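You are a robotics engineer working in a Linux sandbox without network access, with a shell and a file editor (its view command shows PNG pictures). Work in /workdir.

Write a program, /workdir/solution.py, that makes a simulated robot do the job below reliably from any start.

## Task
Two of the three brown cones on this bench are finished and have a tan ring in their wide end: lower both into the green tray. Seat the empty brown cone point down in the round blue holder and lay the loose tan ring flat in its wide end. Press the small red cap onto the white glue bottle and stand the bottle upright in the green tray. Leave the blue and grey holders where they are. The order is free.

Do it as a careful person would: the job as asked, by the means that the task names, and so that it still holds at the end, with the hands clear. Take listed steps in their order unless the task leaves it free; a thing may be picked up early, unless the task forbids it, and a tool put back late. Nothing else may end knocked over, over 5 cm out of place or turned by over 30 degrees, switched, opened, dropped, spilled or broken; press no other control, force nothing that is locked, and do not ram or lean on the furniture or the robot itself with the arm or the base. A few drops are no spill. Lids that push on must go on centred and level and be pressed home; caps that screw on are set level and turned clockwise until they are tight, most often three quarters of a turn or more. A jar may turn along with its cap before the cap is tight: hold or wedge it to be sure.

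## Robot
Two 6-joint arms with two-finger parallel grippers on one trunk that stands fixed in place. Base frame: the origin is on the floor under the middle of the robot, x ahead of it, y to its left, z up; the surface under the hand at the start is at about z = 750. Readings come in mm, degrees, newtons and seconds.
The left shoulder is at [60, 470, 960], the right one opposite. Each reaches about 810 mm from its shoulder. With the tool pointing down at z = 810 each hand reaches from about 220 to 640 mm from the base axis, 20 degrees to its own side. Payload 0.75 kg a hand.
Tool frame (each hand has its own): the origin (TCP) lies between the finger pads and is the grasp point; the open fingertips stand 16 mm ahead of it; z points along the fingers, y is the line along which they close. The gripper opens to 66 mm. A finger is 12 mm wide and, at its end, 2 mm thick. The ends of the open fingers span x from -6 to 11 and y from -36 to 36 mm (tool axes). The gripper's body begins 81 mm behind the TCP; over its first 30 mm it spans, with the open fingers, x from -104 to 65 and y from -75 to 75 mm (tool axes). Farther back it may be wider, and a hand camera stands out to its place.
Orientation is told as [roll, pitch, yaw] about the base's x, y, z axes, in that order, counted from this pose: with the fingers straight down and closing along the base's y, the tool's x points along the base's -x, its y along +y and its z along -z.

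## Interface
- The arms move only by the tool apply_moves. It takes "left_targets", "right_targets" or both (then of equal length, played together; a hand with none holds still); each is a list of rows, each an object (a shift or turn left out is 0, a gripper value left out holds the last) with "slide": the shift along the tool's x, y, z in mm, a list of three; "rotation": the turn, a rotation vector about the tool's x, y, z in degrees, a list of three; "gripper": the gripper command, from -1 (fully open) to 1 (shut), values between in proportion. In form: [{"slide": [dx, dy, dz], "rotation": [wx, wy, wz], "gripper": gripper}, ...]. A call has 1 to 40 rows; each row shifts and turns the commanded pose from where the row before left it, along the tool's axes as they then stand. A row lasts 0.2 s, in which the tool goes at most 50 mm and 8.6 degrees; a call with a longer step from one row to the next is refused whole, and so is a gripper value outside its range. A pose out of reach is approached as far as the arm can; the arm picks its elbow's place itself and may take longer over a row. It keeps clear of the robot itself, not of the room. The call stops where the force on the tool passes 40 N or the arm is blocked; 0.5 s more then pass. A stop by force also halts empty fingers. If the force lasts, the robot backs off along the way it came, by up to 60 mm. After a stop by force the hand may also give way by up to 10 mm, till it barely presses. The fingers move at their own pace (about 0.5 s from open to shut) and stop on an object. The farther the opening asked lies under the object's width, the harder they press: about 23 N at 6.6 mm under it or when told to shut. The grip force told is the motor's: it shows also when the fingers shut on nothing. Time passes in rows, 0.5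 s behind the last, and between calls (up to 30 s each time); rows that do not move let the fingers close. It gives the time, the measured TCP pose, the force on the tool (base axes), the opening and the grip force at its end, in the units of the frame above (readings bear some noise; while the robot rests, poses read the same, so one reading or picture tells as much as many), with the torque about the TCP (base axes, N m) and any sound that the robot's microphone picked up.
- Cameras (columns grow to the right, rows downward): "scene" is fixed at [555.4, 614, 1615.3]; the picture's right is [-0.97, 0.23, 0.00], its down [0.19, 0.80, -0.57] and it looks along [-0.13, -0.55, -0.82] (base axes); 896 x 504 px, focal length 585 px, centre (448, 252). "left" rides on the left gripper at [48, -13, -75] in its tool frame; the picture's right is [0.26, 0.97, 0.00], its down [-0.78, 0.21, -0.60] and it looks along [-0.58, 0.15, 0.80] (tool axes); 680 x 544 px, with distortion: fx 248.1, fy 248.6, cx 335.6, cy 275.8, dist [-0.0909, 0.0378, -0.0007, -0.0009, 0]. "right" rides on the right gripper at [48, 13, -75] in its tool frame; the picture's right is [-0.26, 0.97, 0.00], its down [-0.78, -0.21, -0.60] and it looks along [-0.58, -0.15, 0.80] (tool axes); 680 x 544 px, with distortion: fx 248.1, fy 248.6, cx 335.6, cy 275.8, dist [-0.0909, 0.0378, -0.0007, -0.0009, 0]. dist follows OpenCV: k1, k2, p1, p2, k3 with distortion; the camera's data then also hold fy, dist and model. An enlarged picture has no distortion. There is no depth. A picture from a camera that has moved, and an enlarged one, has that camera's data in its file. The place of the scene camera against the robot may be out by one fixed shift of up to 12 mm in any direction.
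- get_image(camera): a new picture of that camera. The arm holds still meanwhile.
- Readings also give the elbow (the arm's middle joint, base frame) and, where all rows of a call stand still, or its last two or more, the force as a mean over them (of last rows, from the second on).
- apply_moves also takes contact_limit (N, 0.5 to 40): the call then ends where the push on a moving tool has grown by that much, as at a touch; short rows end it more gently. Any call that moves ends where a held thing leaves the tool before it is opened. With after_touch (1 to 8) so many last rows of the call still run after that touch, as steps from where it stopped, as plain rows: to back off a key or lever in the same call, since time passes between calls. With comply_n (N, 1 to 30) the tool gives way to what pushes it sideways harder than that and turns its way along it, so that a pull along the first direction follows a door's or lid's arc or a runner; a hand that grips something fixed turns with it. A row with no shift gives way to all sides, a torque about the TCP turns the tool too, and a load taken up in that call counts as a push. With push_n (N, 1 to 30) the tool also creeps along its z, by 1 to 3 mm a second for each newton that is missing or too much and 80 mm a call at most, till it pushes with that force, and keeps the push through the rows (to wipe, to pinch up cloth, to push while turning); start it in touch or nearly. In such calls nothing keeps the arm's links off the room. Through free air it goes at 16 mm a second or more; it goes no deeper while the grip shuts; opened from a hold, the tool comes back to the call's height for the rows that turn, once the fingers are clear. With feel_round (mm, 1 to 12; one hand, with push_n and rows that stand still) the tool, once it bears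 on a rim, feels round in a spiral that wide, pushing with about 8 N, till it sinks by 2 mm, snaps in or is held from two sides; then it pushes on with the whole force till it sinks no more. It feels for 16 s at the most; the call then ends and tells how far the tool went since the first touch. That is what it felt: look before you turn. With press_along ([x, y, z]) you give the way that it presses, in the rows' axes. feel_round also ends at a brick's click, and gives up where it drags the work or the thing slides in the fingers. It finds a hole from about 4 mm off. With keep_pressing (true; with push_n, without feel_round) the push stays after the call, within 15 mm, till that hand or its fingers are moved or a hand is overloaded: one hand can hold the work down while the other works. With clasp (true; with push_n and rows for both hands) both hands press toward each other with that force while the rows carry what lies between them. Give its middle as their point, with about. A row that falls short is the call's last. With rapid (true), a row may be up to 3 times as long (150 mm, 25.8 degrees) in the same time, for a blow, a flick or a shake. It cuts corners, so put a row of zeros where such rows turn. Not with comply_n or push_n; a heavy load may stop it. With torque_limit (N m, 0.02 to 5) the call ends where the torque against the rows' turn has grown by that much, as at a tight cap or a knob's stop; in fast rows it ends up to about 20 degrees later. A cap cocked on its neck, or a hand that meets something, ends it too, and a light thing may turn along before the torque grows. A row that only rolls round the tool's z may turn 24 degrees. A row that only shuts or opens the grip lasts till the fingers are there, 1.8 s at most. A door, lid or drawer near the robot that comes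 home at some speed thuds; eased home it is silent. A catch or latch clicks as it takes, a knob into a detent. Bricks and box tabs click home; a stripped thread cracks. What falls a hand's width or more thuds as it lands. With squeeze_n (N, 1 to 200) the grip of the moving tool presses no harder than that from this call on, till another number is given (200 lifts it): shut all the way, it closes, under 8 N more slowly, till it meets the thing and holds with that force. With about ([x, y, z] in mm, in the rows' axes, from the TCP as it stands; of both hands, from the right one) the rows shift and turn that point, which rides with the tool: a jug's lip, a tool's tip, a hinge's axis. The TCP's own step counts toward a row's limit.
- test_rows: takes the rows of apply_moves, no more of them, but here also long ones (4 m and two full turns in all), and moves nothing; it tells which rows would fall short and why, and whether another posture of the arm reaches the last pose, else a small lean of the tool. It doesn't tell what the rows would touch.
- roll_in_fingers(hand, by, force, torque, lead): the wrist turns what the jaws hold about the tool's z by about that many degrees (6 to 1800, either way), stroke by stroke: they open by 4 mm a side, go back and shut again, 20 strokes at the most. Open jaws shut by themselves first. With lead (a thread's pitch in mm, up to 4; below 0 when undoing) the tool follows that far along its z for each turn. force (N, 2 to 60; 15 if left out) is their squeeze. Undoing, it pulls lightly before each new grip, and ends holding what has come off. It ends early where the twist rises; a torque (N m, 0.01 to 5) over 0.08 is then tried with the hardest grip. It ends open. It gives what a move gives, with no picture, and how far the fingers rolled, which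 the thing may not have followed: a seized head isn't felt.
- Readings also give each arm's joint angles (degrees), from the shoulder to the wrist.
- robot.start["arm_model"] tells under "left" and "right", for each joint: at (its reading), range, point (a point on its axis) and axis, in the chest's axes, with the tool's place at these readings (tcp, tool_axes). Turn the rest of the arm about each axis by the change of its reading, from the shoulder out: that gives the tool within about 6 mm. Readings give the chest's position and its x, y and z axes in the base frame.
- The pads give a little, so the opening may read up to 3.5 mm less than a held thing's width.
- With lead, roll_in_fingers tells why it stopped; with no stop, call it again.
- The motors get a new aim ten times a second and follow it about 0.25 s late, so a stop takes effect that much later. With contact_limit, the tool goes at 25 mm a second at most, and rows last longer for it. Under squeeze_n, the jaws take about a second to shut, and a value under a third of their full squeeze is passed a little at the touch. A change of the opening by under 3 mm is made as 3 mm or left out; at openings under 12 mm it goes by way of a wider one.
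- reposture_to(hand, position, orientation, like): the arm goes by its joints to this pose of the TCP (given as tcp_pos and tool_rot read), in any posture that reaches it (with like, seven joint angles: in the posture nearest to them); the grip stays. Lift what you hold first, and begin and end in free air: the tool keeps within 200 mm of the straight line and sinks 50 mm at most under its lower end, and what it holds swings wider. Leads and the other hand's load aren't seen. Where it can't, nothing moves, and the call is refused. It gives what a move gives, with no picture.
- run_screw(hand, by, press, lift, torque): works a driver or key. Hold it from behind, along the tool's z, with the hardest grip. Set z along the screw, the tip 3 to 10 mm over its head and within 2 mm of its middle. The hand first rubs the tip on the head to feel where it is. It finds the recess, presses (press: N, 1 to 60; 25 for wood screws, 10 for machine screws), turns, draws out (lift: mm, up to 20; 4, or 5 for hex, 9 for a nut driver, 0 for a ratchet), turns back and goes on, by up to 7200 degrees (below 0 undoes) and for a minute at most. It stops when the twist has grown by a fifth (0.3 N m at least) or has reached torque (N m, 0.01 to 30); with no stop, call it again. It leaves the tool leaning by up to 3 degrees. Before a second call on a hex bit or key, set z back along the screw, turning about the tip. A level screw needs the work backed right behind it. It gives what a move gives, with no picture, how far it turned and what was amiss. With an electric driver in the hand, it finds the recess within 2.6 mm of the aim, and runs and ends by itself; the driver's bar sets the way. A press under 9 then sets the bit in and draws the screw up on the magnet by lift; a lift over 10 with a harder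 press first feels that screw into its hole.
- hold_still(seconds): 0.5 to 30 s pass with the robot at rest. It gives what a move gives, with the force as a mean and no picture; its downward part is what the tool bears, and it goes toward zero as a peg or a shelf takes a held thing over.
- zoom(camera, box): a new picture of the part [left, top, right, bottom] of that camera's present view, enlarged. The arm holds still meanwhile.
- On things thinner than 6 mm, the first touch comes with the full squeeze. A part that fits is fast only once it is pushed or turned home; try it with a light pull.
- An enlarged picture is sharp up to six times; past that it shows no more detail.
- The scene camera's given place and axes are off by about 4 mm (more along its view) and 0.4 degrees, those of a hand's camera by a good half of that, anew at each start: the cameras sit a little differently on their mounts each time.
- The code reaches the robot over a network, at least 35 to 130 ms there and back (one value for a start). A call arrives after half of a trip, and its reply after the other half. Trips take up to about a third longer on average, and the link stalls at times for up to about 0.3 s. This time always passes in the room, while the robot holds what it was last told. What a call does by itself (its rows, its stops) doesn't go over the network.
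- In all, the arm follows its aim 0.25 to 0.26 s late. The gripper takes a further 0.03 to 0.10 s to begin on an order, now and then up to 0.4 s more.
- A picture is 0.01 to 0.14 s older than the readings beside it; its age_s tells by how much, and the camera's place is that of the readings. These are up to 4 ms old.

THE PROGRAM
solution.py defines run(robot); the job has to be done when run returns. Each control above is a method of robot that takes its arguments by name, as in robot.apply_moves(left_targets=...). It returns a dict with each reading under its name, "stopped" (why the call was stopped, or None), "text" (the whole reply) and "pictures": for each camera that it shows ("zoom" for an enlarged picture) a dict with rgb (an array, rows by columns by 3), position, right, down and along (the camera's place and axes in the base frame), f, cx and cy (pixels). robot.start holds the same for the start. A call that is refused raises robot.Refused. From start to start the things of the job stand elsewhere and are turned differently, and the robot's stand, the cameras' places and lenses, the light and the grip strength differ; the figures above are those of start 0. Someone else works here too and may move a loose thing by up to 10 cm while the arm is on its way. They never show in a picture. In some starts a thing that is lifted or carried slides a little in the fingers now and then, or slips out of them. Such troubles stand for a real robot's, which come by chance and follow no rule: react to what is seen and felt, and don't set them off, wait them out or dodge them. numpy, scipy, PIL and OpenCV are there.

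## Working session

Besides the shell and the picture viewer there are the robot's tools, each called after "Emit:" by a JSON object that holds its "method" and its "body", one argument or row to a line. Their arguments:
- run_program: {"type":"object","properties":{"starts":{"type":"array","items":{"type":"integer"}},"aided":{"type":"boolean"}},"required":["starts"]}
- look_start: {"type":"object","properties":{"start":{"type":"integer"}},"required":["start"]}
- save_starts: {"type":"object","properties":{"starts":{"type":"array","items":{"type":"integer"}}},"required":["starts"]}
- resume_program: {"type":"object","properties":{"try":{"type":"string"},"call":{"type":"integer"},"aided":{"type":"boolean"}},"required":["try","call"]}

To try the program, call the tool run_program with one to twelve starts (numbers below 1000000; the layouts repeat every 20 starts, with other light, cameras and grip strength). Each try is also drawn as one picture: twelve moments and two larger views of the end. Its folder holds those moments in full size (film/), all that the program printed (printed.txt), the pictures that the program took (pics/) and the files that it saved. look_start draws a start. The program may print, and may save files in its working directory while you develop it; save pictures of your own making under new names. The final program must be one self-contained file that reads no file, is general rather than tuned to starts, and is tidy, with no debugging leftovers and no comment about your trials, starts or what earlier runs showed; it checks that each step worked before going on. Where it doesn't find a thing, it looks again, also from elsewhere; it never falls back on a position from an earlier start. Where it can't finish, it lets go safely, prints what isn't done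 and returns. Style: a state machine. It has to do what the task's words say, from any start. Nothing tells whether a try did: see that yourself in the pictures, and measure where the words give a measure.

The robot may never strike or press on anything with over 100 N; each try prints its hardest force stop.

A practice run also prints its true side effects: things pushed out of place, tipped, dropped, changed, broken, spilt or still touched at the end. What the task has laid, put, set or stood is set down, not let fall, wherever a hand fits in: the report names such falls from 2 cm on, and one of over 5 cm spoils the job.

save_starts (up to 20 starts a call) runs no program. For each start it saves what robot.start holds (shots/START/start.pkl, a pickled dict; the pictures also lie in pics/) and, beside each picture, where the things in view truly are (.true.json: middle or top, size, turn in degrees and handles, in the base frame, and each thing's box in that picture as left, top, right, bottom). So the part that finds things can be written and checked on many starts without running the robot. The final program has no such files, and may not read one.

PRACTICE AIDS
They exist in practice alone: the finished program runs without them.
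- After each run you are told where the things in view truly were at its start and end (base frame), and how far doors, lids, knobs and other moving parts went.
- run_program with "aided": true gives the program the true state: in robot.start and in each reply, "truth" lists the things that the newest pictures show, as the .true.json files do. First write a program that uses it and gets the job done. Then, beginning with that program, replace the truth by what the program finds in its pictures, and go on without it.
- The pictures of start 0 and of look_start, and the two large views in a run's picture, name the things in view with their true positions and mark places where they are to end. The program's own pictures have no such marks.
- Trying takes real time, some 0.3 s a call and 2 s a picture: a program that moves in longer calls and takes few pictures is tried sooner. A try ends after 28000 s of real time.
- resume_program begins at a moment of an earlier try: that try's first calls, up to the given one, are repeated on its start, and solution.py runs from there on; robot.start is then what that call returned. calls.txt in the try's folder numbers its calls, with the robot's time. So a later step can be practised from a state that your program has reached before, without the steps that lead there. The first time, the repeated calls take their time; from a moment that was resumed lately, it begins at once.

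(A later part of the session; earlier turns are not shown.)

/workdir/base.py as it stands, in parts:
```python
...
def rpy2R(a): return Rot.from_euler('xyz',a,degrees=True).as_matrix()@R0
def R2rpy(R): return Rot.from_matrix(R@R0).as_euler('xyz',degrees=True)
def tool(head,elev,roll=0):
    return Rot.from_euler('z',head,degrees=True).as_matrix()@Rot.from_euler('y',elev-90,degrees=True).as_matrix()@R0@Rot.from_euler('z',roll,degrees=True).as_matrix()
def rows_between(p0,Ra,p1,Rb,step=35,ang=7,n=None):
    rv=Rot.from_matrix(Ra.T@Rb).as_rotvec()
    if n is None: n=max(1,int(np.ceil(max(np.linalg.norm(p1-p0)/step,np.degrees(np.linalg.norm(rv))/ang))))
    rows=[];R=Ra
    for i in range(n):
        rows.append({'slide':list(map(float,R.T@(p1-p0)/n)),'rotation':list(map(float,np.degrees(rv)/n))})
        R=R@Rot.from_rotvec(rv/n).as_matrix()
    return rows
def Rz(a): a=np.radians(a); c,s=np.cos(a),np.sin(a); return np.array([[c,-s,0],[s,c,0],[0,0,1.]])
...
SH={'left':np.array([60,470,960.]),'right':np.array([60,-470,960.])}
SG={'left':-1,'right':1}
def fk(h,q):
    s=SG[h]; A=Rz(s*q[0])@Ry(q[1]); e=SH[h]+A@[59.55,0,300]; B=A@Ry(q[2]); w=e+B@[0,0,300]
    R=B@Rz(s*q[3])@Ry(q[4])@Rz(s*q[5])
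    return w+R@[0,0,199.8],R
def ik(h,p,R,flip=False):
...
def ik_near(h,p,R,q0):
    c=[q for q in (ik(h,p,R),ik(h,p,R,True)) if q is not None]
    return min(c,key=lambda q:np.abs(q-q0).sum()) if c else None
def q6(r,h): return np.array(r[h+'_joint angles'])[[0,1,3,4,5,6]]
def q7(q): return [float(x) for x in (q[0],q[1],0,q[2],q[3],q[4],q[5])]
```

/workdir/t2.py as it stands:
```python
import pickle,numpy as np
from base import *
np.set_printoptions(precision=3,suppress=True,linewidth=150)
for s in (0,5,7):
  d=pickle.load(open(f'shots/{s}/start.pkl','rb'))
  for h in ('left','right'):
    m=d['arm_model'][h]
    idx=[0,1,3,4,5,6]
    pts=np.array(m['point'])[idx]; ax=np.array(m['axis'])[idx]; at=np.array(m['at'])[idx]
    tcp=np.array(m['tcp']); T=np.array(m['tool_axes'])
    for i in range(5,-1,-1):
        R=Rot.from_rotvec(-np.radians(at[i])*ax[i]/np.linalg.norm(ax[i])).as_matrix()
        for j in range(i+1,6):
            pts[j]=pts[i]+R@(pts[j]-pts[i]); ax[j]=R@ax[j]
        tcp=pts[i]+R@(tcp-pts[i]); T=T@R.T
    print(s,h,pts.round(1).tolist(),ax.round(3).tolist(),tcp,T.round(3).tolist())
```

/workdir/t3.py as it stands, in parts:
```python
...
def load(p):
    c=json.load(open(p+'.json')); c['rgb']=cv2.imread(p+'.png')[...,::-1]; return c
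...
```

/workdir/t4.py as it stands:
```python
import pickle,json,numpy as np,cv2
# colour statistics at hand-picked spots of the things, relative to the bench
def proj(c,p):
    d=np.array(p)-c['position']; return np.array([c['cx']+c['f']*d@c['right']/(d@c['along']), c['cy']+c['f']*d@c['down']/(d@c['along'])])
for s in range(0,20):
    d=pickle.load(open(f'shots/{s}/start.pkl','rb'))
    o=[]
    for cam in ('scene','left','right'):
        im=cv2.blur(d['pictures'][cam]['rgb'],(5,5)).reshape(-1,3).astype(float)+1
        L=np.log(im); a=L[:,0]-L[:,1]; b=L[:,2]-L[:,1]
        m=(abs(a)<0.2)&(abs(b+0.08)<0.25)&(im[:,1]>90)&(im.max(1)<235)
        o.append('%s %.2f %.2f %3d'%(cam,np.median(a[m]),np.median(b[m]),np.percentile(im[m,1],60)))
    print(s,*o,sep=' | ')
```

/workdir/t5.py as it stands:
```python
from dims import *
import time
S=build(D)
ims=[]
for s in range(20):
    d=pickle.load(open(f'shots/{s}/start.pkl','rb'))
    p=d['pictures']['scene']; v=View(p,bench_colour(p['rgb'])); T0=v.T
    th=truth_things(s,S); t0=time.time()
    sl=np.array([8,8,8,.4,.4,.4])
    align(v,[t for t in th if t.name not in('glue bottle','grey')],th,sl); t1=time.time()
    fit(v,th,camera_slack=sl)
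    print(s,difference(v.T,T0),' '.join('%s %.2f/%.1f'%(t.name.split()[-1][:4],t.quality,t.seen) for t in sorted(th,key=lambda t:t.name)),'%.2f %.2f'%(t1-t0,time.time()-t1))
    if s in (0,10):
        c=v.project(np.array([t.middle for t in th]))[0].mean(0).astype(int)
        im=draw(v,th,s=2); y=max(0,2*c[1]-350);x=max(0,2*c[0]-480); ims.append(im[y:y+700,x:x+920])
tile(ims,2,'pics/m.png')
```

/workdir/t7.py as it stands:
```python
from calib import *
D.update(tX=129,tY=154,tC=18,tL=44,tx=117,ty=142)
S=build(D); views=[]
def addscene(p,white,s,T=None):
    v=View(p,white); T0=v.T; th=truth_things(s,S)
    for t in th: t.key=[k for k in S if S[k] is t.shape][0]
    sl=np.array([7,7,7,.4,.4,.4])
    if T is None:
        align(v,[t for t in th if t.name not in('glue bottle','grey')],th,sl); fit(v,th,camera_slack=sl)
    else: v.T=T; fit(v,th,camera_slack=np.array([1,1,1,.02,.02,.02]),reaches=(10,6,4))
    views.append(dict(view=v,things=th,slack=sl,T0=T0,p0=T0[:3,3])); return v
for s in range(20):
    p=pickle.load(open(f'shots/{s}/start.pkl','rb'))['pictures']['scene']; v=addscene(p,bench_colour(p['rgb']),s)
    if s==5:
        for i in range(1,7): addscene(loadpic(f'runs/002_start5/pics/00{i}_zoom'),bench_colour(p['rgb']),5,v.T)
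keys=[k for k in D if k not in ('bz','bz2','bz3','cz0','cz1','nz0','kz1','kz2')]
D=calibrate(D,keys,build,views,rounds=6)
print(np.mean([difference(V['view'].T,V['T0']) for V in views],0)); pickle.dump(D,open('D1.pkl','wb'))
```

View /workdir/start0/pics/000_scene.png

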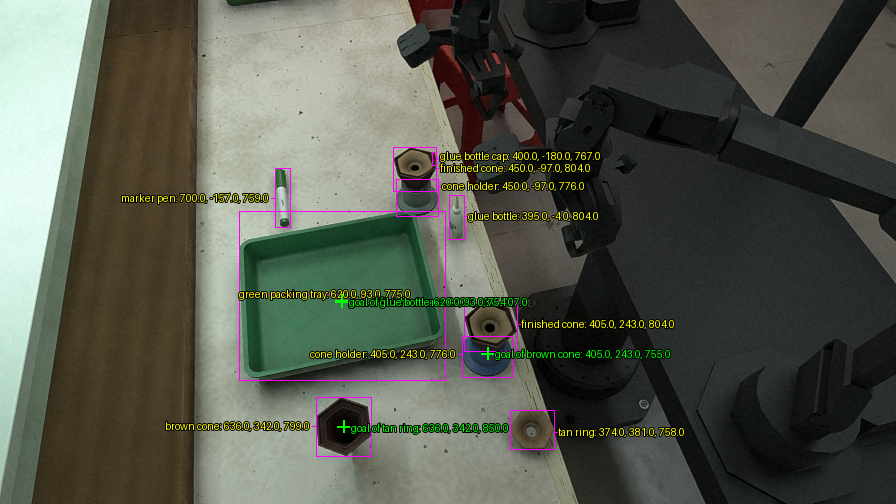

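```bash
cd /workdir; cat solution.py; cat shots/0/pics/000_scene.true.json | head -c 4000; ls runs/*; cat mont.py
```

```text
import numpy as np, pickle, time
from scipy.spatial.transform import Rotation as Rot
R0=np.diag([-1.,1.,-1.])
def rpy2R(a): return Rot.from_euler('xyz',a,degrees=True).as_matrix()@R0
def R2rpy(R): return Rot.from_matrix(R@R0).as_euler('xyz',degrees=True)
def tool(head,elev,roll=0):
    return Rot.from_euler('z',head,degrees=True).as_matrix()@Rot.from_euler('y',elev-90,degrees=True).as_matrix()@R0@Rot.from_euler('z',roll,degrees=True).as_matrix()
def rows_between(p0,Ra,p1,Rb,step=35,ang=7,n=None):
    rv=Rot.from_matrix(Ra.T@Rb).as_rotvec()
    if n is None: n=max(1,int(np.ceil(max(np.linalg.norm(p1-p0)/step,np.degrees(np.linalg.norm(rv))/ang))))
    rows=[];R=Ra
    for i in range(n):
        rows.append({'slide':list(map(float,R.T@(p1-p0)/n)),'rotation':list(map(float,np.degrees(rv)/n))})
        R=R@Rot.from_rotvec(rv/n).as_matrix()
    return rows
def Rz(a): a=np.radians(a); c,s=np.cos(a),np.sin(a); return np.array([[c,-s,0],[s,c,0],[0,0,1.]])
def Ry(a): a=np.radians(a); c,s=np.cos(a),np.sin(a); return np.array([[c,0,s],[0,1.,0],[-s,0,c]])
SH={'left':np.array([60,470,960.]),'right':np.array([60,-470,960.])}
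SG={'left':-1,'right':1}
def fk(h,q):
    s=SG[h]; A=Rz(s*q[0])@Ry(q[1]); e=SH[h]+A@[59.55,0,300]; B=A@Ry(q[2]); w=e+B@[0,0,300]
    R=B@Rz(s*q[3])@Ry(q[4])@Rz(s*q[5])
    return w+R@[0,0,199.8],R
def ik(h,p,R,flip=False):
    s=SG[h]; w=p-R@[0,0,199.8]-SH[h]
    a=np.degrees(np.arctan2(w[1],w[0])); r=np.hypot(w[0],w[1]); D=np.hypot(r,w[2])
    L=np.hypot(59.55,300); off=np.degrees(np.arctan2(59.55,300))
    c=(D*D-L*L-9e4)/(2*L*300)
    if abs(c)>1: return None
    b=np.arccos(c); q3=np.degrees(b)+off
    q2=np.degrees(np.arctan2(r,w[2])-np.arctan2(300*np.sin(b),L+300*np.cos(b)))-off
    W=(Rz(a)@Ry(q2+q3)).T@R
    k=-1 if flip else 1
    q5=k*np.degrees(np.arccos(np.clip(W[2,2],-1,1)))
    q4=np.degrees(np.arctan2(k*W[1,2],k*W[0,2])); q6=np.degrees(np.arctan2(k*W[2,1],-k*W[2,0]))
    return np.array([s*a,q2,q3,s*q4,q5,s*q6])
def ik_near(h,p,R,q0):
    c=[q for q in (ik(h,p,R),ik(h,p,R,True)) if q is not None]
    return min(c,key=lambda q:np.abs(q-q0).sum()) if c else None
def q6(r,h): return np.array(r[h+'_joint angles'])[[0,1,3,4,5,6]]
def q7(q): return [float(x) for x in (q[0],q[1],0,q[2],q[3],q[4],q[5])]
def run(robot):
    s=robot.start; log=[]
    st={h:(np.array(s[h+'_tcp_pos']),rpy2R(s[h+'_tool_rot'])) for h in ('left','right')}
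    last={h:s for h in st}; qc={h:q6(s,h) for h in st}
    def nat(h,p,R):
        c=[q for q in (ik(h,p,R),ik(h,p,R,True)) if q is not None and abs(q[3])<=90 and -104<q[4]<126 and q[1]<68 and abs(q[5])<170 and q[2]>22]
        return c[0] if c else None
    def goq(h,q):
        q0=qc[h]; n=1
        while True:
            P=[fk(h,q0+(q-q0)*k/n) for k in range(n+1)]
            if max(np.linalg.norm(a[0]-b[0]) for a,b in zip(P,P[1:]))<40 and np.abs(q-q0).max()/n<8 and max(np.degrees(Rot.from_matrix(a[1].T@b[1]).magnitude()) for a,b in zip(P,P[1:]))<8: break
            n+=1
        P[0]=st[h]; rows=[]
        for a,b in zip(P,P[1:]): rows+=rows_between(*a,*b,step=49,ang=8.5)
        for i in range(0,len(rows),39):
            r=robot.apply_moves(**{h+'_targets':rows[i:i+39]+[{}]})
        st[h]=P[-1]; dq=q6(r,h)-q
        extra=[l for l in r['text'].split('\n') if 'short' in l or 'stop' in l]
        log.append(('move',h,q0,q,q6(last[h],h),{k:v for k,v in r.items() if k not in('truth','arm_model')}))
        last[h]=r; qc[h]=q
        if np.abs(dq).max()>4 or extra:
            print('OFF',h,q0.round(),q.round(),dq.round(1),extra)
            if np.abs(dq).max()>8 or extra:
                r=robot.reposture_to(hand=h,position=st[h][0].tolist(),orientation=R2rpy(st[h][1]).tolist(),like=q7(q)); last[h]=r
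    def go(h,p,R,fix=0):
        p=np.array(p,float); q=nat(h,p,R)
        if q is None: print('no ik',p); return False
        goq(h,q)
        for i in range(fix):
            goq(h,qc[h]+q-q6(last[h],h))
        return True
    def pic(h,zoom=None):
        r=robot.get_image(camera=h); log.append(('pic',h,{k:v for k,v in last[h].items() if k!='truth'},r))
    T={}
    for t in s['truth']:
        if 'centre' in t: T.setdefault(t['name'],[]).append(np.array(t['centre']))
    tray=T['green packing tray'][0]
    rng=np.random.default_rng(int(abs(tray[1])))
    for h in ('left','right'):
        sg=-SG[h]; o='right' if h=='left' else 'left'
        go(o,[250,-sg*560,1100],tool(-sg*25,80))
        k=0
        while k<22:
            p=np.array([rng.uniform(330,620),tray[1]+sg*rng.uniform(-60,330),rng.uniform(965,1020)])
            head=np.degrees(np.arctan2(p[1]-SH[h][1],p[0]-60))+rng.uniform(-30,30)
            R=tool(head,[90,70,50,20][k%4]+rng.uniform(-5,5))
            q=nat(h,p,R)
            if q is None or abs(q[4])<12: continue
            path=[fk(h,qc[h]+(q-qc[h])*t)[0] for t in np.linspace(0,1,12)]
            if min(x[2] for x in path)<945: continue
            goq(h,q); pic(h); k+=1
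            for j in range(2):
                goq(h,qc[h]+rng.choice([-1,1],6)*np.array([1.5,0,2,2.5,2.5,3])+np.array([0,-3.5 if j==0 else 3.5,0,0,0,0]))
        tg=['tan ring','brown cone'] if h=='left' else ['glue bottle','glue bottle cap']
        for name in tg:
            if name not in T: continue
            c=T[name][0]; head=np.degrees(np.arctan2(c[1]-SH[h][1],c[0]-60))
            for dip,dh,back,z in ([(90,0,-25,800),(75,20,0,810),(62,-25,10,800)] if name=='tan ring' else [(65,0,25,905),(20,0,80,840)] if name=='brown cone' else [(75,0,20,900),(20,0,85,850)]):
                R=tool(head+dh,dip); p=c-back*tool(head+dh,0)[:,2]
                if go(h,[p[0],p[1],1000],R):
                    go(h,[p[0],p[1],(z+1000)/2],R); go(h,[p[0],p[1],z+10],R,1); pic(h); go(h,[p[0],p[1],(z+1000)/2],R); go(h,[p[0],p[1],1000],R)
    pickle.dump(log,open('log.pkl','wb'))
{"time_s": 0.0, "things": [{"name": "finished cone", "centre": [405.0, 243.0, 804.0], "size": [82.0, 71.0, 99.0], "yaw": -90.0, "tilt": 0, "foot_top_z": [754.0, 853.0], "box": [464, 301, 517, 351]}, {"name": "green packing tray", "centre": [620.0, 93.0, 775.0], "size": [250.0, 300.0, 50.0], "yaw": -90.0, "tilt": 0, "foot_top_z": [750.0, 800.0], "box": [239, 211, 445, 380]}, {"name": "finished cone", "centre": [450.0, -97.0, 804.0], "size": [82.0, 71.0, 99.0], "yaw": -90.0, "tilt": 0, "foot_top_z": [754.0, 853.0], "box": [393, 147, 436, 191]}, {"name": "brown cone", "centre": [636.0, 342.0, 799.0], "size": [82.0, 71.0, 99.0], "yaw": -152.0, "tilt": 0, "foot_top_z": [750.0, 849.0], "box": [316, 397, 371, 456]}, {"name": "blue cone holder", "top": [405.0, 243.0, 755.0], "size": [36.0, 36.0], "yaw": -90.0}, {"name": "tan ring", "centre": [374.0, 381.0, 758.0], "size": [67.0, 58.0, 16.0], "yaw": -14.0, "tilt": 0, "foot_top_z":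 [750.0, 766.0], "box": [510, 410, 554, 449]}, {"name": "glue bottle", "centre": [395.0, -4.0, 804.0], "size": [34.0, 23.0, 108.0], "yaw": 101.0, "tilt": 0, "foot_top_z": [750.0, 858.0], "box": [449, 195, 464, 239]}, {"name": "green packing tray", "top": [620.0, 93.0, 754.0], "size": [228.0, 278.0], "yaw": -90.0}, {"name": "cone holder", "centre": [450.0, -97.0, 776.0], "size": [84.0, 80.0, 52.0], "yaw": -90.0, "tilt": 0, "foot_top_z": [750.0, 802.0], "box": [396, 179, 438, 216]}, {"name": "glue bottle cap", "centre": [400.0, -180.0, 767.0], "size": [15.0, 15.0, 34.0], "yaw": -90.0, "tilt": 0, "foot_top_z": [750.0, 784.0], "box": [432, 152, 436, 165]}, {"name": "cone holder", "centre": [405.0, 243.0, 776.0], "size": [84.0, 80.0, 52.0], "yaw": -90.0, "tilt": 0, "foot_top_z": [750.0, 802.0], "box": [462, 336, 512, 377]}, {"name": "marker pen", "centre": [700.0, -157.0, 759.0], "size": [135.0, 20.0, 18.0], "yaw": -90.0, "tilt": 0, "foot_top_z": [750.0, 768.0], "box": [275, 168, 290, 227]}]}runs/002_start5:
calls.txt
film
film.png
pics
printed.txt
solution.py

runs/003_start5:
calls.txt
film
film.png
log.pkl
pics
printed.txt
solution.py

runs/004_start5:
calls.txt
film
film.png
log.pkl
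pics
printed.txt
solution.py

runs/005_start10:
pics
printed.txt
solution.py

runs/005_start5:
pics
printed.txt
solution.py

runs/005_start7:
pics
printed.txt
solution.py
import sys
from PIL import Image, ImageDraw
def mont(files,out,cols=2,scale=1.0,crop=None):
    ims=[Image.open(f).convert('RGB') for f in files]
    if crop: ims=[i.crop(crop) for i in ims]
    w=int(max(i.width for i in ims)*scale);h=int(max(i.height for i in ims)*scale)
    rows=(len(ims)+cols-1)//cols
    W=Image.new('RGB',(w*cols,h*rows))
    for k,i in enumerate(ims):
        i=i.resize((int(i.width*scale),int(i.height*scale)),Image.LANCZOS)
        ImageDraw.Draw(i).text((3,3),'/'.join(files[k].split('/')[-3::2]),fill=(255,255,0))
        W.paste(i,((k%cols)*w,(k//cols)*h))
    W.save(out)
if __name__=='__main__':
    mont(sys.argv[4:],sys.argv[1],int(sys.argv[2]),float(sys.argv[3]))
```

```bash
cd /workdir; mkdir -p old; mv solution.py old/gather_loop.py; mv t1.py t2.py t3.py t4.py t5.py t6.py t7.py old/; ls runs/003_start5/pics runs/004_start5/pics runs/002_start5/pics | grep png | tr '\n' ' '; cat runs/004_start5/calls.txt | cut -c1-150 | head -70
```

```text
000_left.png 000_right.png 000_scene.png 001_zoom.png 002_zoom.png 003_zoom.png 004_zoom.png 005_zoom.png 006_zoom.png 009_scene.png 000_left.png 000_right.png 000_scene.png 029_left.png 030_scene.png 032_left.png 033_scene.png 035_left.png 036_scene.png 038_left.png 039_scene.png 041_left.png 042_scene.png 044_left.png 045_scene.png 047_left.png 048_scene.png 000_left.png 000_right.png 000_scene.png 005_left.png 006_zoom.png 008_left.png 009_zoom.png 011_left.png 012_zoom.png 014_left.png 015_zoom.png 018_left.png 019_zoom.png 021_left.png 022_zoom.png 024_left.png 025_zoom.png 028_left.png 029_zoom.png 031_left.png 032_zoom.png 036_left.png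 038_left.png 039_zoom.png 040_scene.png 041_zoom.png 044_left.png 046_left.png 048_zoom.png 049_scene.png 054_right.png 056_right.png 057_zoom.png 058_scene.png 1 1.8 s apply_moves
2 4.2 s apply_moves
3 5.1 s apply_moves
4 5.2 s get_image
5 5.3 s zoom
6 6.5 s apply_moves
7 6.6 s get_image
8 6.6 s zoom
9 8.2 s apply_moves
10 8.4 s get_image
11 8.5 s zoom
12 9.7 s apply_moves
13 9.7 s get_image
14 9.8 s zoom
15 10.8 s apply_moves
16 10.9 s get_image
17 11.0 s zoom
18 12.8 s apply_moves
19 12.9 s get_image
20 12.9 s zoom
21 14.3 s apply_moves
22 14.4 s get_image
23 14.5 s zoom
24 16.1 s apply_moves
25 16.2 s get_image
26 16.3 s zoom
27 18.4 s apply_moves
28 18.4 s get_image
29 18.5 s zoom
30 19.3 s apply_moves
31 22.1 s reposture_to
32 22.1 s get_image
33 23.1 s apply_moves
34 23.2 s get_image
35 23.2 s zoom
36 23.3 s get_image
37 23.4 s zoom
38 24.6 s apply_moves
39 27.2 s reposture_to
40 27.3 s get_image
41 28.3 s apply_moves
42 28.4 s get_image
43 28.4 s zoom
44 28.5 s get_image
45 29.5 s apply_moves
46 32.7 s reposture_to
47 35.3 s reposture_to
48 35.3 s get_image
49 36.5 s apply_moves
50 36.6 s get_image
51 36.7 s zoom
52 36.8 s get_image
53 37.9 s apply_moves
54 39.6 s reposture_to
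55 40.4 s apply_moves
56 41.2 s apply_moves
57 41.9 s apply_moves
58 42.8 s apply_moves
59 43.7 s apply_moves
60 44.5 s apply_moves
61 45.3 s apply_moves
62 46.1 s apply_moves
63 46.8 s apply_moves
64 47.6 s apply_moves
65 48.4 s apply_moves
66 49.2 s apply_moves
67 50.0 s apply_moves
68 50.8 s apply_moves
69 51.5 s apply_moves
70 52.3 s apply_moves
```

```bash
cd /workdir; timeout 60 python mont.py pics/m.png 4 0.6 $(ls runs/003_start5/pics/*.png runs/004_start5/pics/*.png | grep -v 000_ | head -20)
```

```text
(no output)
```

```bash
cd /workdir; R=runs/004_start5/pics; timeout 60 python mont.py pics/m.png 4 0.62 $R/005_left.png $R/006_zoom.png $R/009_zoom.png $R/012_zoom.png $R/014_left.png $R/015_zoom.png $R/019_zoom.png $R/022_zoom.png $R/024_left.png $R/025_zoom.png $R/029_zoom.png $R/032_zoom.png $R/038_left.png $R/039_zoom.png $R/048_zoom.png $R/057_zoom.png
```

```text
(no output)
```

View /workdir/pics/m.png

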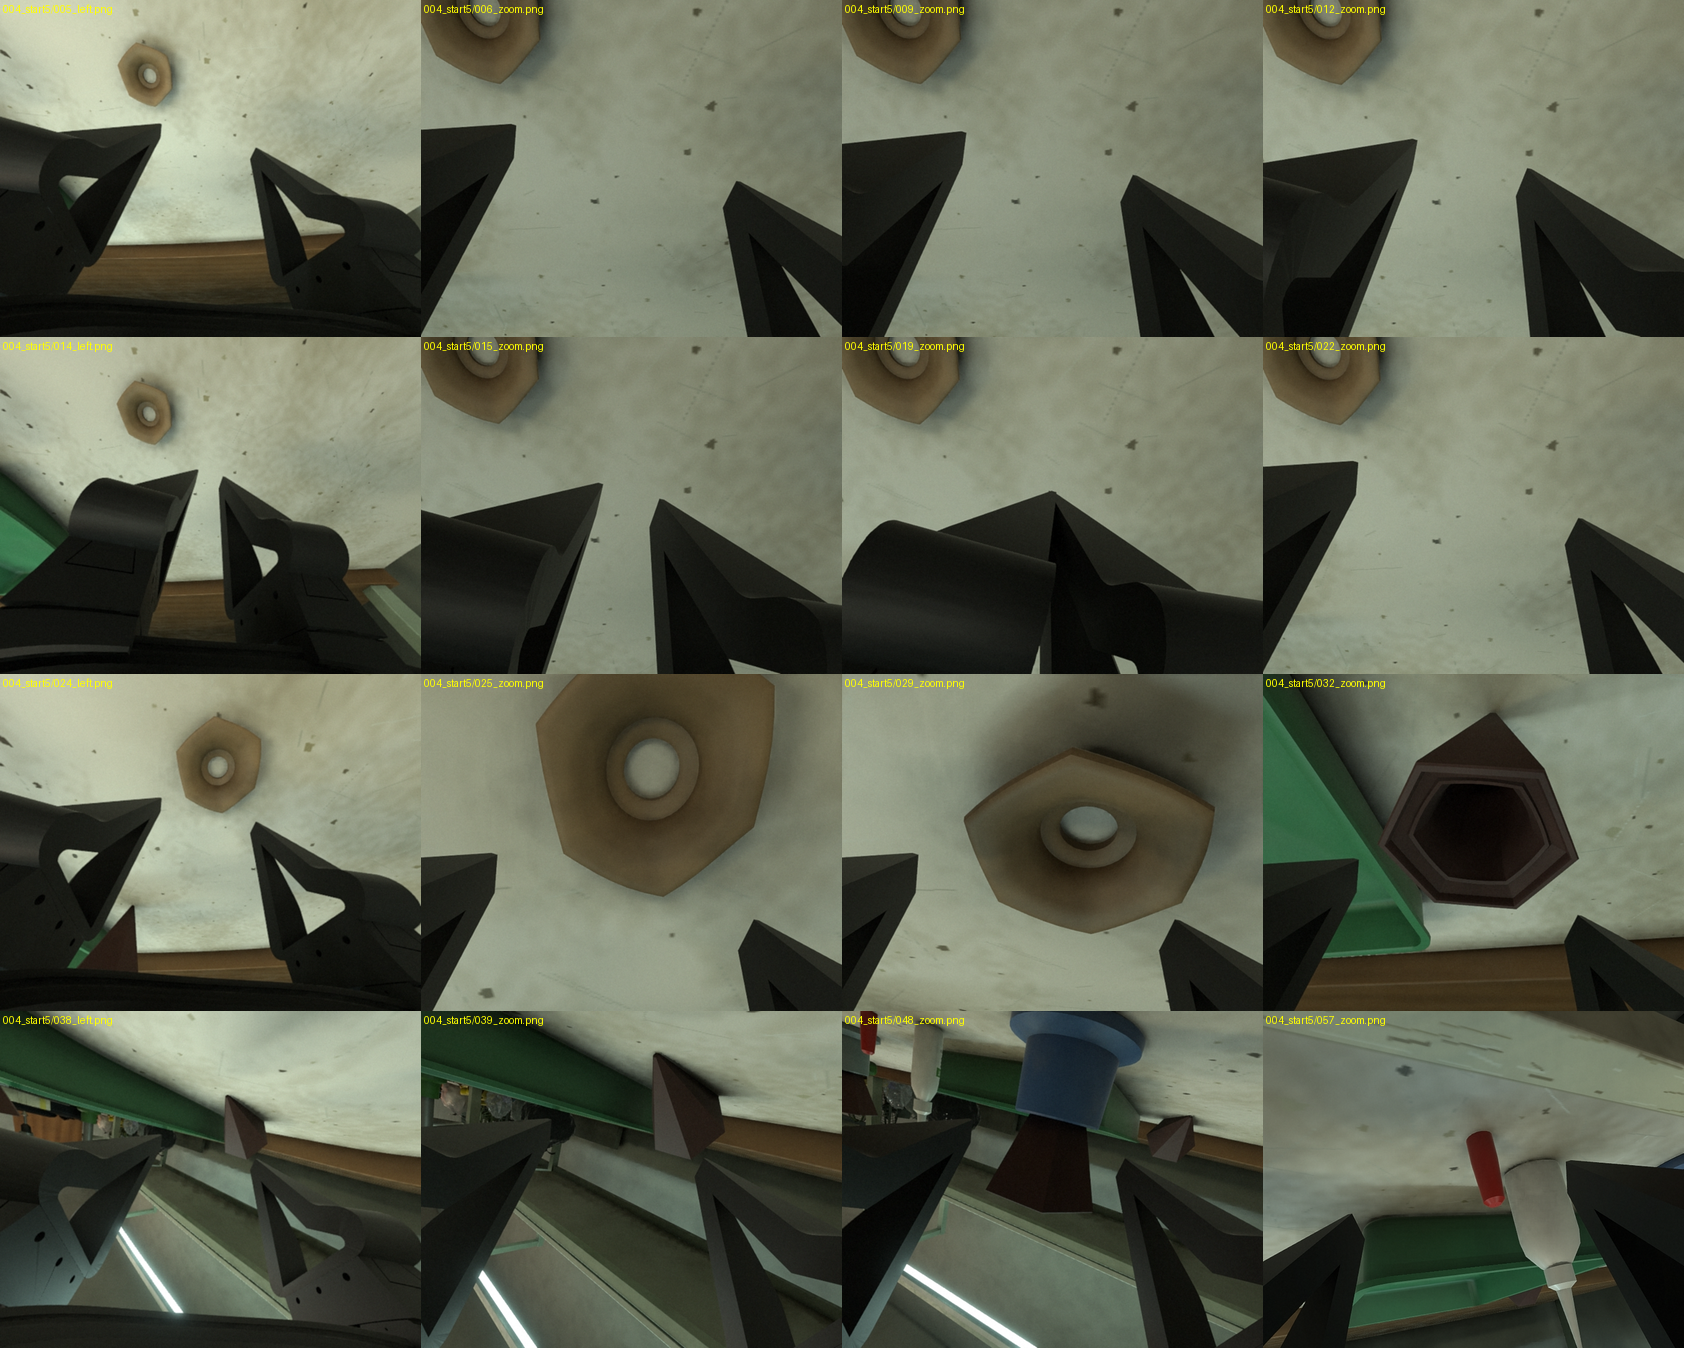

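```bash
cd /workdir; cat > watchdog.txt <<'EOF'
import os as _os, threading as _th, sys as _sys
def _dog():
    print('WATCHDOG'); _sys.stdout.flush(); _os._exit(3)
_t=_th.Timer(LIMIT,_dog); _t.daemon=True; _t.start()
EOF
( sed 's/LIMIT/420/' watchdog.txt; cat base.py; cat <<'EOF'
def run(robot):
    s=robot.start; log=[]
    st={h:(np.array(s[h+'_tcp_pos']),rpy2R(s[h+'_tool_rot'])) for h in ('left','right')}
    qc={h:q6(s,h) for h in st}
    def keep(r): return {k:v for k,v in r.items() if k not in('truth','arm_model','pictures')}
    def nat(h,p,R):
        c=[q for q in (ik(h,p,R),ik(h,p,R,True)) if q is not None and abs(q[3])<=90 and -104<q[4]<120 and q[1]<60 and abs(q[5])<160 and q[2]>35]
        return c[0] if c else None
    def goq(h,q,tag,nmin=1):
        q0=qc[h]
        for n in range(nmin,39):
            P=[fk(h,q0+(q-q0)*k/n) for k in range(n+1)]
            if max(np.linalg.norm(a[0]-b[0]) for a,b in zip(P,P[1:]))<35 and np.abs(q-q0).max()/n<8 and max(np.degrees(Rot.from_matrix(a[1].T@b[1]).magnitude()) for a,b in zip(P,P[1:]))<8: break
        P[0]=st[h]; rows=[]
        for a,b in zip(P,P[1:]): rows+=rows_between(*a,*b,step=49,ang=8.5)
        for i in range(0,len(rows),40):
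            r=robot.apply_moves(**{h+'_targets':rows[i:i+40]})
        st[h]=P[-1]; dq=q6(r,h)-q
        bad=r['stopped'] or 'out of reach' in r['text'] or np.abs(dq).max()>7
        log.append((tag,h,q,bad,keep(r))); qc[h]=q
        if bad:
            print('OFF',h,q0.round(),q.round(),dq.round(1),r['stopped'],r['text'][:300])
            r=robot.reposture_to(hand=h,position=st[h][0].tolist(),orientation=R2rpy(st[h][1]).tolist(),like=q7(q))
    def hold(h,t):
        r=robot.hold_still(seconds=t); log.append(('hold',h,qc[h],False,keep(r)))
    rng=np.random.default_rng(int(abs(s['left_tcp_pos'][0])*10))
    try:
      for h in ('left','right'):
        sg=-SG[h]; o='right' if h=='left' else 'left'
        goq(o,nat(o,np.array([250,-sg*560,1100.]),tool(-sg*25,80)),'park')
        k=0
        for _ in range(2000):
            if k>=9: break
            rad=rng.uniform(380,720); a=-sg*rng.uniform(10,55)
            p=SH[h]+Rz(a)@[rad,0,rng.uniform(10,30)]
            R=tool(a+rng.uniform(-30,30),[90,70,20][k%3]+rng.uniform(-5,5))
            q=nat(h,p,R)
            if q is None or abs(q[4])<18: continue
            path=[fk(h,qc[h]+(q-qc[h])*t)[0] for t in np.linspace(0,1,12)]
            if min(x[2] for x in path)<945: continue
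            k+=1
            d=rng.choice([-1,1],6)*np.array([2,0,3,3,3,4.])+[0,-6,0,0,0,0]
            goq(h,q,'far'); goq(h,q+d,'big',3); hold(h,0.5)
            if k%3==0: hold(h,0.5); hold(h,2); hold(h,5)
            if k%3==1:
                for j in range(3): goq(h,qc[h]+np.sign(d)*0.15,'small')
            goq(h,q,'big',3); hold(h,0.5)
            if k%3==2:
                for j in range(8): goq(h,qc[h]+np.sign(d)*np.array([.15,.6,.25,.25,.25,.3]),'back')
    finally:
        pickle.dump(log,open('log.pkl','wb'))
EOF
) > solution.py; timeout 20 python -c "import ast;ast.parse(open('/workdir/solution.py').read())"; grep -n while solution.py
```

```text
(no output)
```

Emit:
{"method": "run_program", "body": {
  "starts": [1,2,3],
  "aided": true
}}

```text
start 1: the program ran to its end; ended at 255 s after 176 calls; force stops 0; side effects: none; picture: runs/006_start1/film.png
truly, at the start (base frame, mm): finished cone middle [355.0, 148.0, 804.0], turned -90.0 degrees; green packing tray middle [570.0, -2.0, 775.0], turned -90.0 degrees; finished cone middle [400.0, -192.0, 804.0], turned -90.0 degrees; brown cone middle [610.0, 248.0, 799.0], turned 164.0 degrees; blue cone holder top [355.0, 148.0, 755.0], turned -90.0 degrees; tan ring middle [399.0, 305.0, 758.0], turned -82.0 degrees; glue bottle middle [335.0, -43.0, 804.0], turned 91.0 degrees; green packing tray top [570.0, -2.0, 754.0], turned -90.0 degrees; cone holder middle [400.0, -192.0, 776.0], turned -90.0 degrees; cone holder middle [355.0, 148.0, 776.0], turned -90.0 degrees; glue bottle cap middle [350.0, 70.0, 767.0], turned -90.0 degrees; marker pen middle [650.0, -252.0, 759.0], turned -90.0 degrees
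truly, at the end (base frame, mm): finished cone middle [355.0, 148.0, 804.0], turned -90.0 degrees; green packing tray middle [570.0, -2.0, 775.0], turned -90.0 degrees; finished cone middle [400.0, -192.0, 804.0], turned -90.0 degrees; brown cone middle [610.0, 248.0, 799.0], turned 164.0 degrees; blue cone holder top [355.0, 148.0, 755.0], turned -90.0 degrees; tan ring middle [399.0, 305.0, 758.0], turned -82.0 degrees; glue bottle middle [335.0, -43.0, 804.0], turned 91.0 degrees; green packing tray top [570.0, -2.0, 754.0], turned -90.0 degrees; marker pen middle [650.0, -252.0, 759.0], turned -90.0 degrees; cone holder middle [400.0, -192.0, 776.0], turned -90.0 degrees; drill chuck middle [430.0, -680.0, 950.0], turned to 0.0 degrees (shut 0.0, open 360.0); drill quill middle [430.0, -680.0, 1020.0], slid to -0.0 (shut 0.0, open 46.0); drill feed lever middle [487.0, -747.0, 1115.0], turned to -0.0 degrees (shut 0.0, open 75.0)
truly, parts that move: drill quill slides from 0 (shut) to 46 (open) mm: -0 at the start, -0 to -0 on the way, -0 at the end; drill chuck turns from 0 (shut) to 360 (open) degrees: 0 at the start, 0 to 0 on the way, 0 at the end; drill feed lever turns from 0 (shut) to 75 (open) degrees: -0 at the start, -0 to -0 on the way, -0 at the end

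start 2: the program ran to its end; ended at 253 s after 178 calls; force stops 0; side effects: none; picture: runs/006_start2/film.png
truly, at the start (base frame, mm): finished cone middle [375.0, 50.0, 804.0], turned -90.0 degrees; green packing tray middle [590.0, -100.0, 775.0], turned -90.0 degrees; finished cone middle [420.0, -290.0, 804.0], turned -90.0 degrees; brown cone middle [661.0, 100.0, 799.0], turned -93.0 degrees; blue cone holder top [375.0, 50.0, 755.0], turned -90.0 degrees; tan ring middle [419.0, 186.0, 758.0], turned -63.0 degrees; glue bottle middle [406.0, -74.0, 804.0], turned -22.0 degrees; green packing tray top [590.0, -100.0, 754.0], turned -90.0 degrees; cone holder middle [375.0, 50.0, 776.0], turned -90.0 degrees; glue bottle cap middle [400.0, -180.0, 767.0], turned -90.0 degrees; cone holder middle [420.0, -290.0, 776.0], turned -90.0 degrees
truly, at the end (base frame, mm): finished cone middle [375.0, 50.0, 804.0], turned -90.0 degrees; green packing tray middle [590.0, -100.0, 775.0], turned -90.0 degrees; finished cone middle [420.0, -290.0, 804.0], turned -90.0 degrees; brown cone middle [661.0, 100.0, 799.0], turned -93.0 degrees; blue cone holder top [375.0, 50.0, 755.0], turned -90.0 degrees; tan ring middle [419.0, 186.0, 758.0], turned -63.0 degrees; glue bottle middle [406.0, -74.0, 804.0], turned -22.0 degrees; green packing tray top [590.0, -100.0, 754.0], turned -90.0 degrees; cone holder middle [420.0, -290.0, 776.0], turned -90.0 degrees; marker pen middle [670.0, -350.0, 759.0], turned -90.0 degrees; glue bottle cap middle [400.0, -180.0, 767.0], turned -90.0 degrees
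truly, parts that move: drill quill slides from 0 (shut) to 46 (open) mm: -0 at the start, -0 to -0 on the way, -0 at the end
OFF left [ 24.  29.  60.   8.  68. -16.] [ 42.  45.  64. -90. -35.  78.] [ -6.7  -5.7  -2.8  46.7  35.9 -45.1] None t: 29.6
left_tcp_pos: [651.4, 47.2, 1051.4]
left_tool_rot: [39.3, -74.2, -75.4]
left_force: [-1.3, -2.2, 2.8]
left_torque: [0.19, 0.24, 0.3]
left_opening: 65.9
left_gripper_force: 0.1
left_joint angles: [35.8, 39.8, 0.0, 61.6, -43.1, 1.1, 33.1]
left_elbow: [252.9, 330.9, 1152.9]
left hand out of rea
OFF right [24. 15. 78.  1. 55. -9.] [ 24.  -7. 142. -23. -23.  17.] [  0.1   8.  -20.   20.5  23.9 -21.1] None t: 196.0
left_tcp_pos: [250.7, 558.4, 1097.8]
left_tool_rot: [0.2, -9.2, 24.9]
left_force: [1.5, 0.3, 0.5]
left_torque: [0.0, 0.01, -0.03]
left_opening: 65.9
left_gripper_force: 0.1
left_joint angles: [-24.6, -33.7, 0.0, 113.6, -0.3, 90.9, 0.3]
left_elbow: [-46.0, 421.0, 1243.1]
right_tcp_pos: [501.

start 3: the program ran to its end; ended at 248 s after 177 calls; force stops 0; side effects: none; picture: runs/006_start3/film.png
truly, at the start (base frame, mm): finished cone middle [405.0, 16.0, 804.0], turned -90.0 degrees; green packing tray middle [620.0, -134.0, 775.0], turned -90.0 degrees; finished cone middle [450.0, -324.0, 804.0], turned -90.0 degrees; brown cone middle [497.0, 139.0, 799.0], turned -68.0 degrees; blue cone holder top [405.0, 16.0, 755.0], turned -90.0 degrees; tan ring middle [384.0, 232.0, 758.0], turned 37.0 degrees; glue bottle middle [400.0, -219.0, 804.0], turned -179.0 degrees; green packing tray top [620.0, -134.0, 754.0], turned -90.0 degrees; glue bottle cap middle [400.0, -80.0, 767.0], turned -90.0 degrees; cone holder middle [450.0, -324.0, 776.0], turned -90.0 degrees; cone holder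 middle [405.0, 16.0, 776.0], turned -90.0 degrees
truly, at the end (base frame, mm): finished cone middle [405.0, 16.0, 804.0], turned -90.0 degrees; green packing tray middle [620.0, -134.0, 775.0], turned -90.0 degrees; finished cone middle [450.0, -324.0, 804.0], turned -90.0 degrees; brown cone middle [497.0, 139.0, 799.0], turned -68.0 degrees; tan ring middle [384.0, 232.0, 758.0], turned 37.0 degrees; glue bottle middle [400.0, -219.0, 804.0], turned -179.0 degrees; green packing tray top [620.0, -134.0, 754.0], turned -90.0 degrees; glue bottle cap middle [400.0, -80.0, 767.0], turned -90.0 degrees; cone holder middle [450.0, -324.0, 776.0], turned -90.0 degrees; cone holder middle [405.0, 16.0, 776.0], turned -90.0 degrees; marker pen middle [700.0, -384.0, 759.0], turned -90.0 degrees
truly, parts that move: drill chuck turns from 0 (shut) to 360 (open) degrees: 0 at the start, 0 to 0 on the way, 0 at the end
OFF left [  9.  11. 119. -21. -25.  16.] [-25. -34. 114.   0.  91.  -0.] [ 27.3  37.9   4.6 -23.7 -91.6  21.3] None t: 126.8
left_tcp_pos: [564.6, 452.1, 994.8]
left_tool_rot: [4.0, -59.1, -7.0]
left_force: [4.6, 2.4, -6.9]
left_torque: [-0.18, -0.38, -0.09]
left_opening: 66.0
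left_gripper_force: 0.1
left_joint angles: [1.9, 3.7, 0.0, 118.2, -23.6, -1.0, 20.9]
left_elbow: [138.9, 467.1, 1256.0]
left hand out of r
```

```bash
cd /workdir; cat > f1.py <<'EOF'
from base import *
np.set_printoptions(precision=2,suppress=True,linewidth=200)
def prec(r,h):
    q=q6(r,h); return ik_near(h,np.array(r[h+'_tcp_pos']),rpy2R(r[h+'_tool_rot']),q)
L=pickle.load(open('runs/006_start1/log.pkl','rb'))
for tag,h,q,bad,r in L[:62]:
    qq=prec(r,h)
    print(tag.ljust(5),h[0],'%6.1f'%r['t'],q.round().astype(int) if tag=='far' else '', qq-q,'rd',q6(r,h)-qq,'F',np.array(r[h+'_force']))
EOF
timeout 60 python f1.py
```

```text
park  r    4.6  [-1.44  0.85  0.05  1.48 -0.26 -1.12] rd [ 0.06 -0.05  0.05  0.05 -0.03  0.03] F [10.  -4.2  6.8]
far   l    6.4 [11 43 39  0 97 21] [ 0.03 -0.63  0.76  0.42 -0.16  0.03] rd [-0.03  0.07 -0.17  0.03  0.17 -0.02] F [-31.6   6.2  -9.4]
big   l    7.6  [-0.3   2.   -0.36  0.24 -0.41 -0.  ] rd [ 0.   -0.06  0.05  0.01  0.01  0.01] F [33.7 -6.9  7.2]
hold  l    8.7  [-0.28  1.76  0.11  0.27 -0.54  0.02] rd [-0.02  0.08 -0.12 -0.02  0.15 -0.01] F [33.2 -7.3  6.4]
small l    9.4  [-0.3   2.01 -0.4   0.17  0.38  0.16] rd [ 0.05 -0.02  0.14 -0.07 -0.02 -0.  ] F [-8.4  2.2 -9.7]
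small l   10.4  [-0.33  1.94 -0.28  0.41  0.07  0.2 ] rd [ 0.02  0.1  -0.13 -0.06  0.14  0.01] F [21.4 -3.8  2.3]
small l   11.2  [-0.27  1.96 -0.4   0.23 -0.06  0.25] rd [ 0.01  0.04 -0.06 -0.02  0.12  0.  ] F [34.  -7.5  8.3]
big   l   12.4  [ 0.02 -0.71  0.71  0.58  0.34 -0.56] rd [-0.02  0.05 -0.02 -0.02  0.06 -0.03] F [-28.4   5.5  -7.1]
hold  l   13.4  [-0.06 -0.54  0.56  0.58  0.31 -0.54] rd [ 0.06 -0.02  0.02 -0.02 -0.01 -0.06] F [-29.5   4.4  -7.2]
far   l   16.4 [ 53   0 110   0  53   1] [-0.23  1.37 -0.37 -0.43  0.03  0.46] rd [-0.02  0.02 -0.05  0.06  0.03 -0.08] F [ 11.7 -12.1   1.2]
big   l   17.6  [ 0.2   1.1  -0.2  -0.17 -0.53 -0.18] rd [ 0.05  0.09 -0.02 -0.01  0.08  0.06] F [  9.2 -13.1  -0.5]
hold  l   18.7  [ 0.24  1.06 -0.23 -0.62 -0.21  0.39] rd [ 0.01  0.03  0.    0.05 -0.03 -0.11] F [ 10.2 -11.3  -1. ]
big   l   19.9  [ 0.01 -0.8   0.77 -0.92  0.26  0.69] rd [-0.06 -0.01 -0.    0.05 -0.   -0.11] F [-7.1 11.6 -2.9]
hold  l   21.0  [ 0.08 -0.71  0.65 -0.91  0.19  0.66] rd [-0.03  0.    0.02  0.04 -0.04 -0.08] F [-7.  12.4 -2. ]
back  l   21.8  [ 0.16 -0.09  0.35 -0.4  -0.04 -0.15] rd [ 0.03 -0.02  0.07 -0.02 -0.05  0.03] F [-3.3  3.3 -3.4]
back  l   22.5  [ 0.31  0.48  0.17 -0.48 -0.41 -0.07] rd [ 0.04  0.01  0.01 -0.1   0.07  0.05] F [ 4.2 -4.6 -3. ]
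back  l   23.3  [ 0.38  1.11 -0.15 -0.51 -0.23 -0.09] rd [ 0.02 -0.02  0.07 -0.02  0.03 -0.03] F [  7.8 -11.   -2.1]
back  l   24.1  [ 0.22  1.1  -0.19 -0.28 -0.36 -0.01] rd [ 0.03 -0.01  0.06 -0.1   0.02 -0.01] F [  9.5 -14.5  -0.1]
back  l   24.9  [ 0.36  1.24 -0.33 -0.45 -0.05  0.1 ] rd [-0.06 -0.05  0.05  0.03 -0.04 -0.02] F [  9.2 -14.    1.6]
back  l   25.7  [ 0.32  1.13 -0.25 -0.46 -0.31 -0.04] rd [ 0.03  0.06  0.02 -0.02  0.07  0.02] F [  9.1 -14.6  -0.2]
back  l   26.5  [ 0.43  1.25 -0.36 -0.74 -0.38  0.69] rd [ 0.06  0.04 -0.02 -0.09 -0.01 -0.01] F [ 10.4 -12.7   0.4]
back  l   27.3  [ 0.38  1.21 -0.35 -0.59 -0.24  0.44] rd [-0.04 -0.02  0.02  0.02 -0.01 -0.06] F [  8.8 -13.1  -0.8]
far   l   31.1 [ 19   3 132  40 -28 -30] [ 0.12 -0.89 -0.18 -0.45  0.56  0.75] rd [-0.06 -0.02 -0.07 -0.25  0.18  0.12] F [3.3 0.4 6. ]
big   l   32.3  [-0.11  1.04  0.74  0.49  0.29  0.09] rd [-0.03 -0.06  0.01  0.11  0.15 -0.12] F [  0.5   1.  -10. ]
hold  l   33.3  [-0.12  0.95  0.67  0.54  0.34  0.02] rd [-0.02  0.04 -0.02  0.06  0.09 -0.15] F [ 2.2  1.3 -9. ]
hold  l   34.4  [-0.06  0.93  0.57  0.65  0.32 -0.07] rd [-0.08 -0.05 -0.02 -0.05  0.01 -0.06] F [ 2.4  0.3 -8.4]
hold  l   37.0  [-0.05  0.84  0.48  0.65  0.31 -0.06] rd [ 0.01  0.05 -0.03 -0.04  0.03 -0.07] F [ 4.2 -0.7 -7.8]
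hold  l   42.5  [-0.01  0.74  0.31  0.58  0.18  0.04] rd [-0.03 -0.06  0.04  0.13  0.16 -0.18] F [ 4.4 -0.1 -6.4]
big   l   43.7  [ 0.23 -0.81 -0.18 -0.42 -0.45  0.72] rd [-0.07 -0.1   0.03 -0.08  0.08  0.04] F [ 2.1 -1.2  5.5]
hold  l   44.8  [ 0.12 -0.66  0.01 -0.55 -0.45  0.95] rd [-0.06  0.04 -0.06 -0.04  0.18 -0.09] F [-2.8 -0.5  5.1]
far   l   48.4 [26 38 51 -1 89 27] [-0.14 -0.87  0.86  0.22 -0.43 -0.02] rd [ 0.   -0.   -0.03  0.01  0.01 -0.08] F [-24.1  13.3  -7.7]
big   l   49.6  [ 0.03  1.91  0.43  0.43 -0.07 -0.17] rd [ 0.03 -0.09  0.09  0.01 -0.06 -0.03] F [-2.5  0.1 -8.9]
hold  l   50.7  [ 0.01  1.88  0.31  0.37 -0.   -0.09] rd [ 0.05 -0.06  0.12 -0.03 -0.02 -0.1 ] F [-1.2  0.2 -8.9]
small l   51.5  [-0.06  1.92  0.29  0.47  0.06 -0.28] rd [-0.03  0.06 -0.01  0.02  0.07 -0.06] F [ -2.7   0.3 -10.2]
small l   52.2  [ 0.04  1.62  0.41  0.45 -0.22 -0.23] rd [ 0.02  0.01  0.02  0.08  0.1  -0.07] F [18.8 -8.9  3.2]
small l   53.0  [ 0.06  1.65  0.63  0.47 -0.37 -0.42] rd [ 0.05  0.12 -0.16  0.02  0.09 -0.03] F [-2.2  0.2 -9.8]
big   l   54.2  [-0.11 -0.55 -0.7  -0.21  0.46  0.39] rd [ 0.07 -0.02  0.03 -0.06  0.02 -0.09] F [ 4.8 -1.6  6.9]
hold  l   55.2  [-0.05 -0.61 -0.4  -0.21  0.22  0.36] rd [ 0.01  0.04 -0.07  0.04  0.05 -0.16] F [ 3.7 -2.2  6.8]
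far   l   56.8 [32 19 83 -9 61 28] [-0.2   1.75 -0.64  0.34  0.43 -0.12] rd [-0.01  0.04 -0.04  0.03  0.08 -0.03] F [ 17.9 -10.8   1.7]
big   l   58.0  [ 0.1   1.56 -0.35  0.06  0.1   0.28] rd [-0.01  0.03 -0.03  0.11  0.1  -0.12] F [ 18.2 -12.8   4. ]
hold  l   59.1  [ 0.    1.4  -0.12  0.21 -0.02  0.12] rd [-0.01  0.09 -0.06 -0.04  0.13  0.04] F [ 17.8 -11.4   3.8]
big   l   60.3  [-0.23 -0.79  0.62  0.31 -0.15 -0.39] rd [ 0.02 -0.02  0.    0.06  0.06 -0.15] F [-16.1  10.9  -5.5]
hold  l   61.4  [-0.19 -0.73  0.53  0.3  -0.12 -0.35] rd [-0.02  0.02 -0.01 -0.03  0.02  0.01] F [-13.7   9.4  -3.6]
back  l   62.2  [-0.01 -0.14  0.28 -0.15  0.12  0.17] rd [ 0.05  0.03 -0.01 -0.03  0.03 -0.01] F [-3.1  2.6 -0.4]
back  l   63.0  [ 0.16  0.46  0.05 -0.    0.17  0.01] rd [-0.07  0.03 -0.03  0.07  0.13 -0.16] F [ 6.1 -4.7  2.2]
back  l   63.8  [ 0.17  1.02 -0.2  -0.07  0.15 -0.01] rd [ 0.07  0.07 -0.04 -0.01  0.   -0.03] F [ 14.5 -11.1   3.1]
back  l   64.5  [ 0.23  1.65 -0.43 -0.39  0.39  0.24] rd [-0.04 -0.06  0.05  0.06  0.01 -0.09] F [ 15.7 -11.1   1.6]
back  l   65.3  [ 0.22  1.38 -0.06 -0.12  0.    0.28] rd [-0.08  0.11 -0.07  0.14  0.05 -0.12] F [ 18.9 -12.1   2.2]
back  l   66.1  [ 0.17  1.66 -0.45 -0.09  0.38  0.29] rd [ 0.02  0.03  0.07  0.06 -0.07 -0.13] F [15.  -9.5 -0.5]
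back  l   66.9  [ 0.24  1.54 -0.5  -0.14  0.52  0.43] rd [ 0.    0.05 -0.03 -0.04  0.03 -0.08] F [ 18.2 -12.3   3.7]
back  l   67.7  [ 0.12  1.53 -0.42 -0.04  0.38 -0.12] rd [-0.03 -0.04  0.03  0.01  0.12 -0.02] F [ 18.6 -12.3   3.6]
far   l   70.1 [ 36  42  66 -75  36  88] [-0.28 -0.64  0.47  0.92 -0.04 -0.58] rd [ 0.   -0.01  0.04 -0.    0.05  0.  ] F [-18.5  13.2   1.6]
big   l   71.5  [-0.18  2.14  0.52  0.56  0.4  -0.37] rd [-0.    0.01 -0.01  0.17  0.   -0.21] F [-0.1 -0.9 -7. ]
hold  l   72.5  [-0.11  2.1   0.3   0.75  0.5  -0.59] rd [-0.07 -0.05  0.1  -0.03 -0.1   0.01] F [ 3.9 -3.5 -6.9]
hold  l   73.6  [-0.1   2.02  0.35  0.63  0.41 -0.49] rd [ 0.02  0.03  0.05  0.09 -0.01 -0.19] F [ 3.7 -3.8 -6.4]
hold  l   76.2  [-0.12  1.92  0.28  0.43  0.07 -0.21] rd [ 0.04  0.03  0.03  0.09  0.03 -0.07] F [ 9.5 -6.6 -4.4]
hold  l   81.8  [-0.11  1.69  0.32  0.21 -0.02  0.  ] rd [ 0.03  0.06 -0.12  0.22  0.02 -0.28] F [ 9.6 -6.8 -4.2]
big   l   83.1  [ 0.19 -0.7  -0.38 -0.06 -0.17 -0.34] rd [ 0.03  0.04 -0.11  0.28  0.07 -0.24] F [ 2.1 -1.4  3.9]
hold  l   84.2  [ 0.18 -0.51 -0.37 -0.    0.02  0.03] rd [-0.06 -0.04  0.08  0.22 -0.12 -0.21] F [-0.1  0.5  3.7]
far   l   88.0 [ 48  17  85   0  78 -11] [-0.    1.65 -0.42 -0.77 -0.47  0.68] rd [ 0.03 -0.01 -0.04 -0.04  0.06 -0.01] F [ 13.9 -14.7  -0.2]
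big   l   89.2  [ 0.35  1.5   0.53 -0.28 -0.08  0.01] rd [-0.02  0.04  0.02  0.06  0.07 -0.04] F [-0.2 -0.6 -9.1]
hold  l   90.3  [ 0.31  1.49  0.41 -0.27  0.05 -0.03] rd [ 0.02  0.05  0.03 -0.04  0.05  0.01] F [-0.4 -0.5 -8.8]
```

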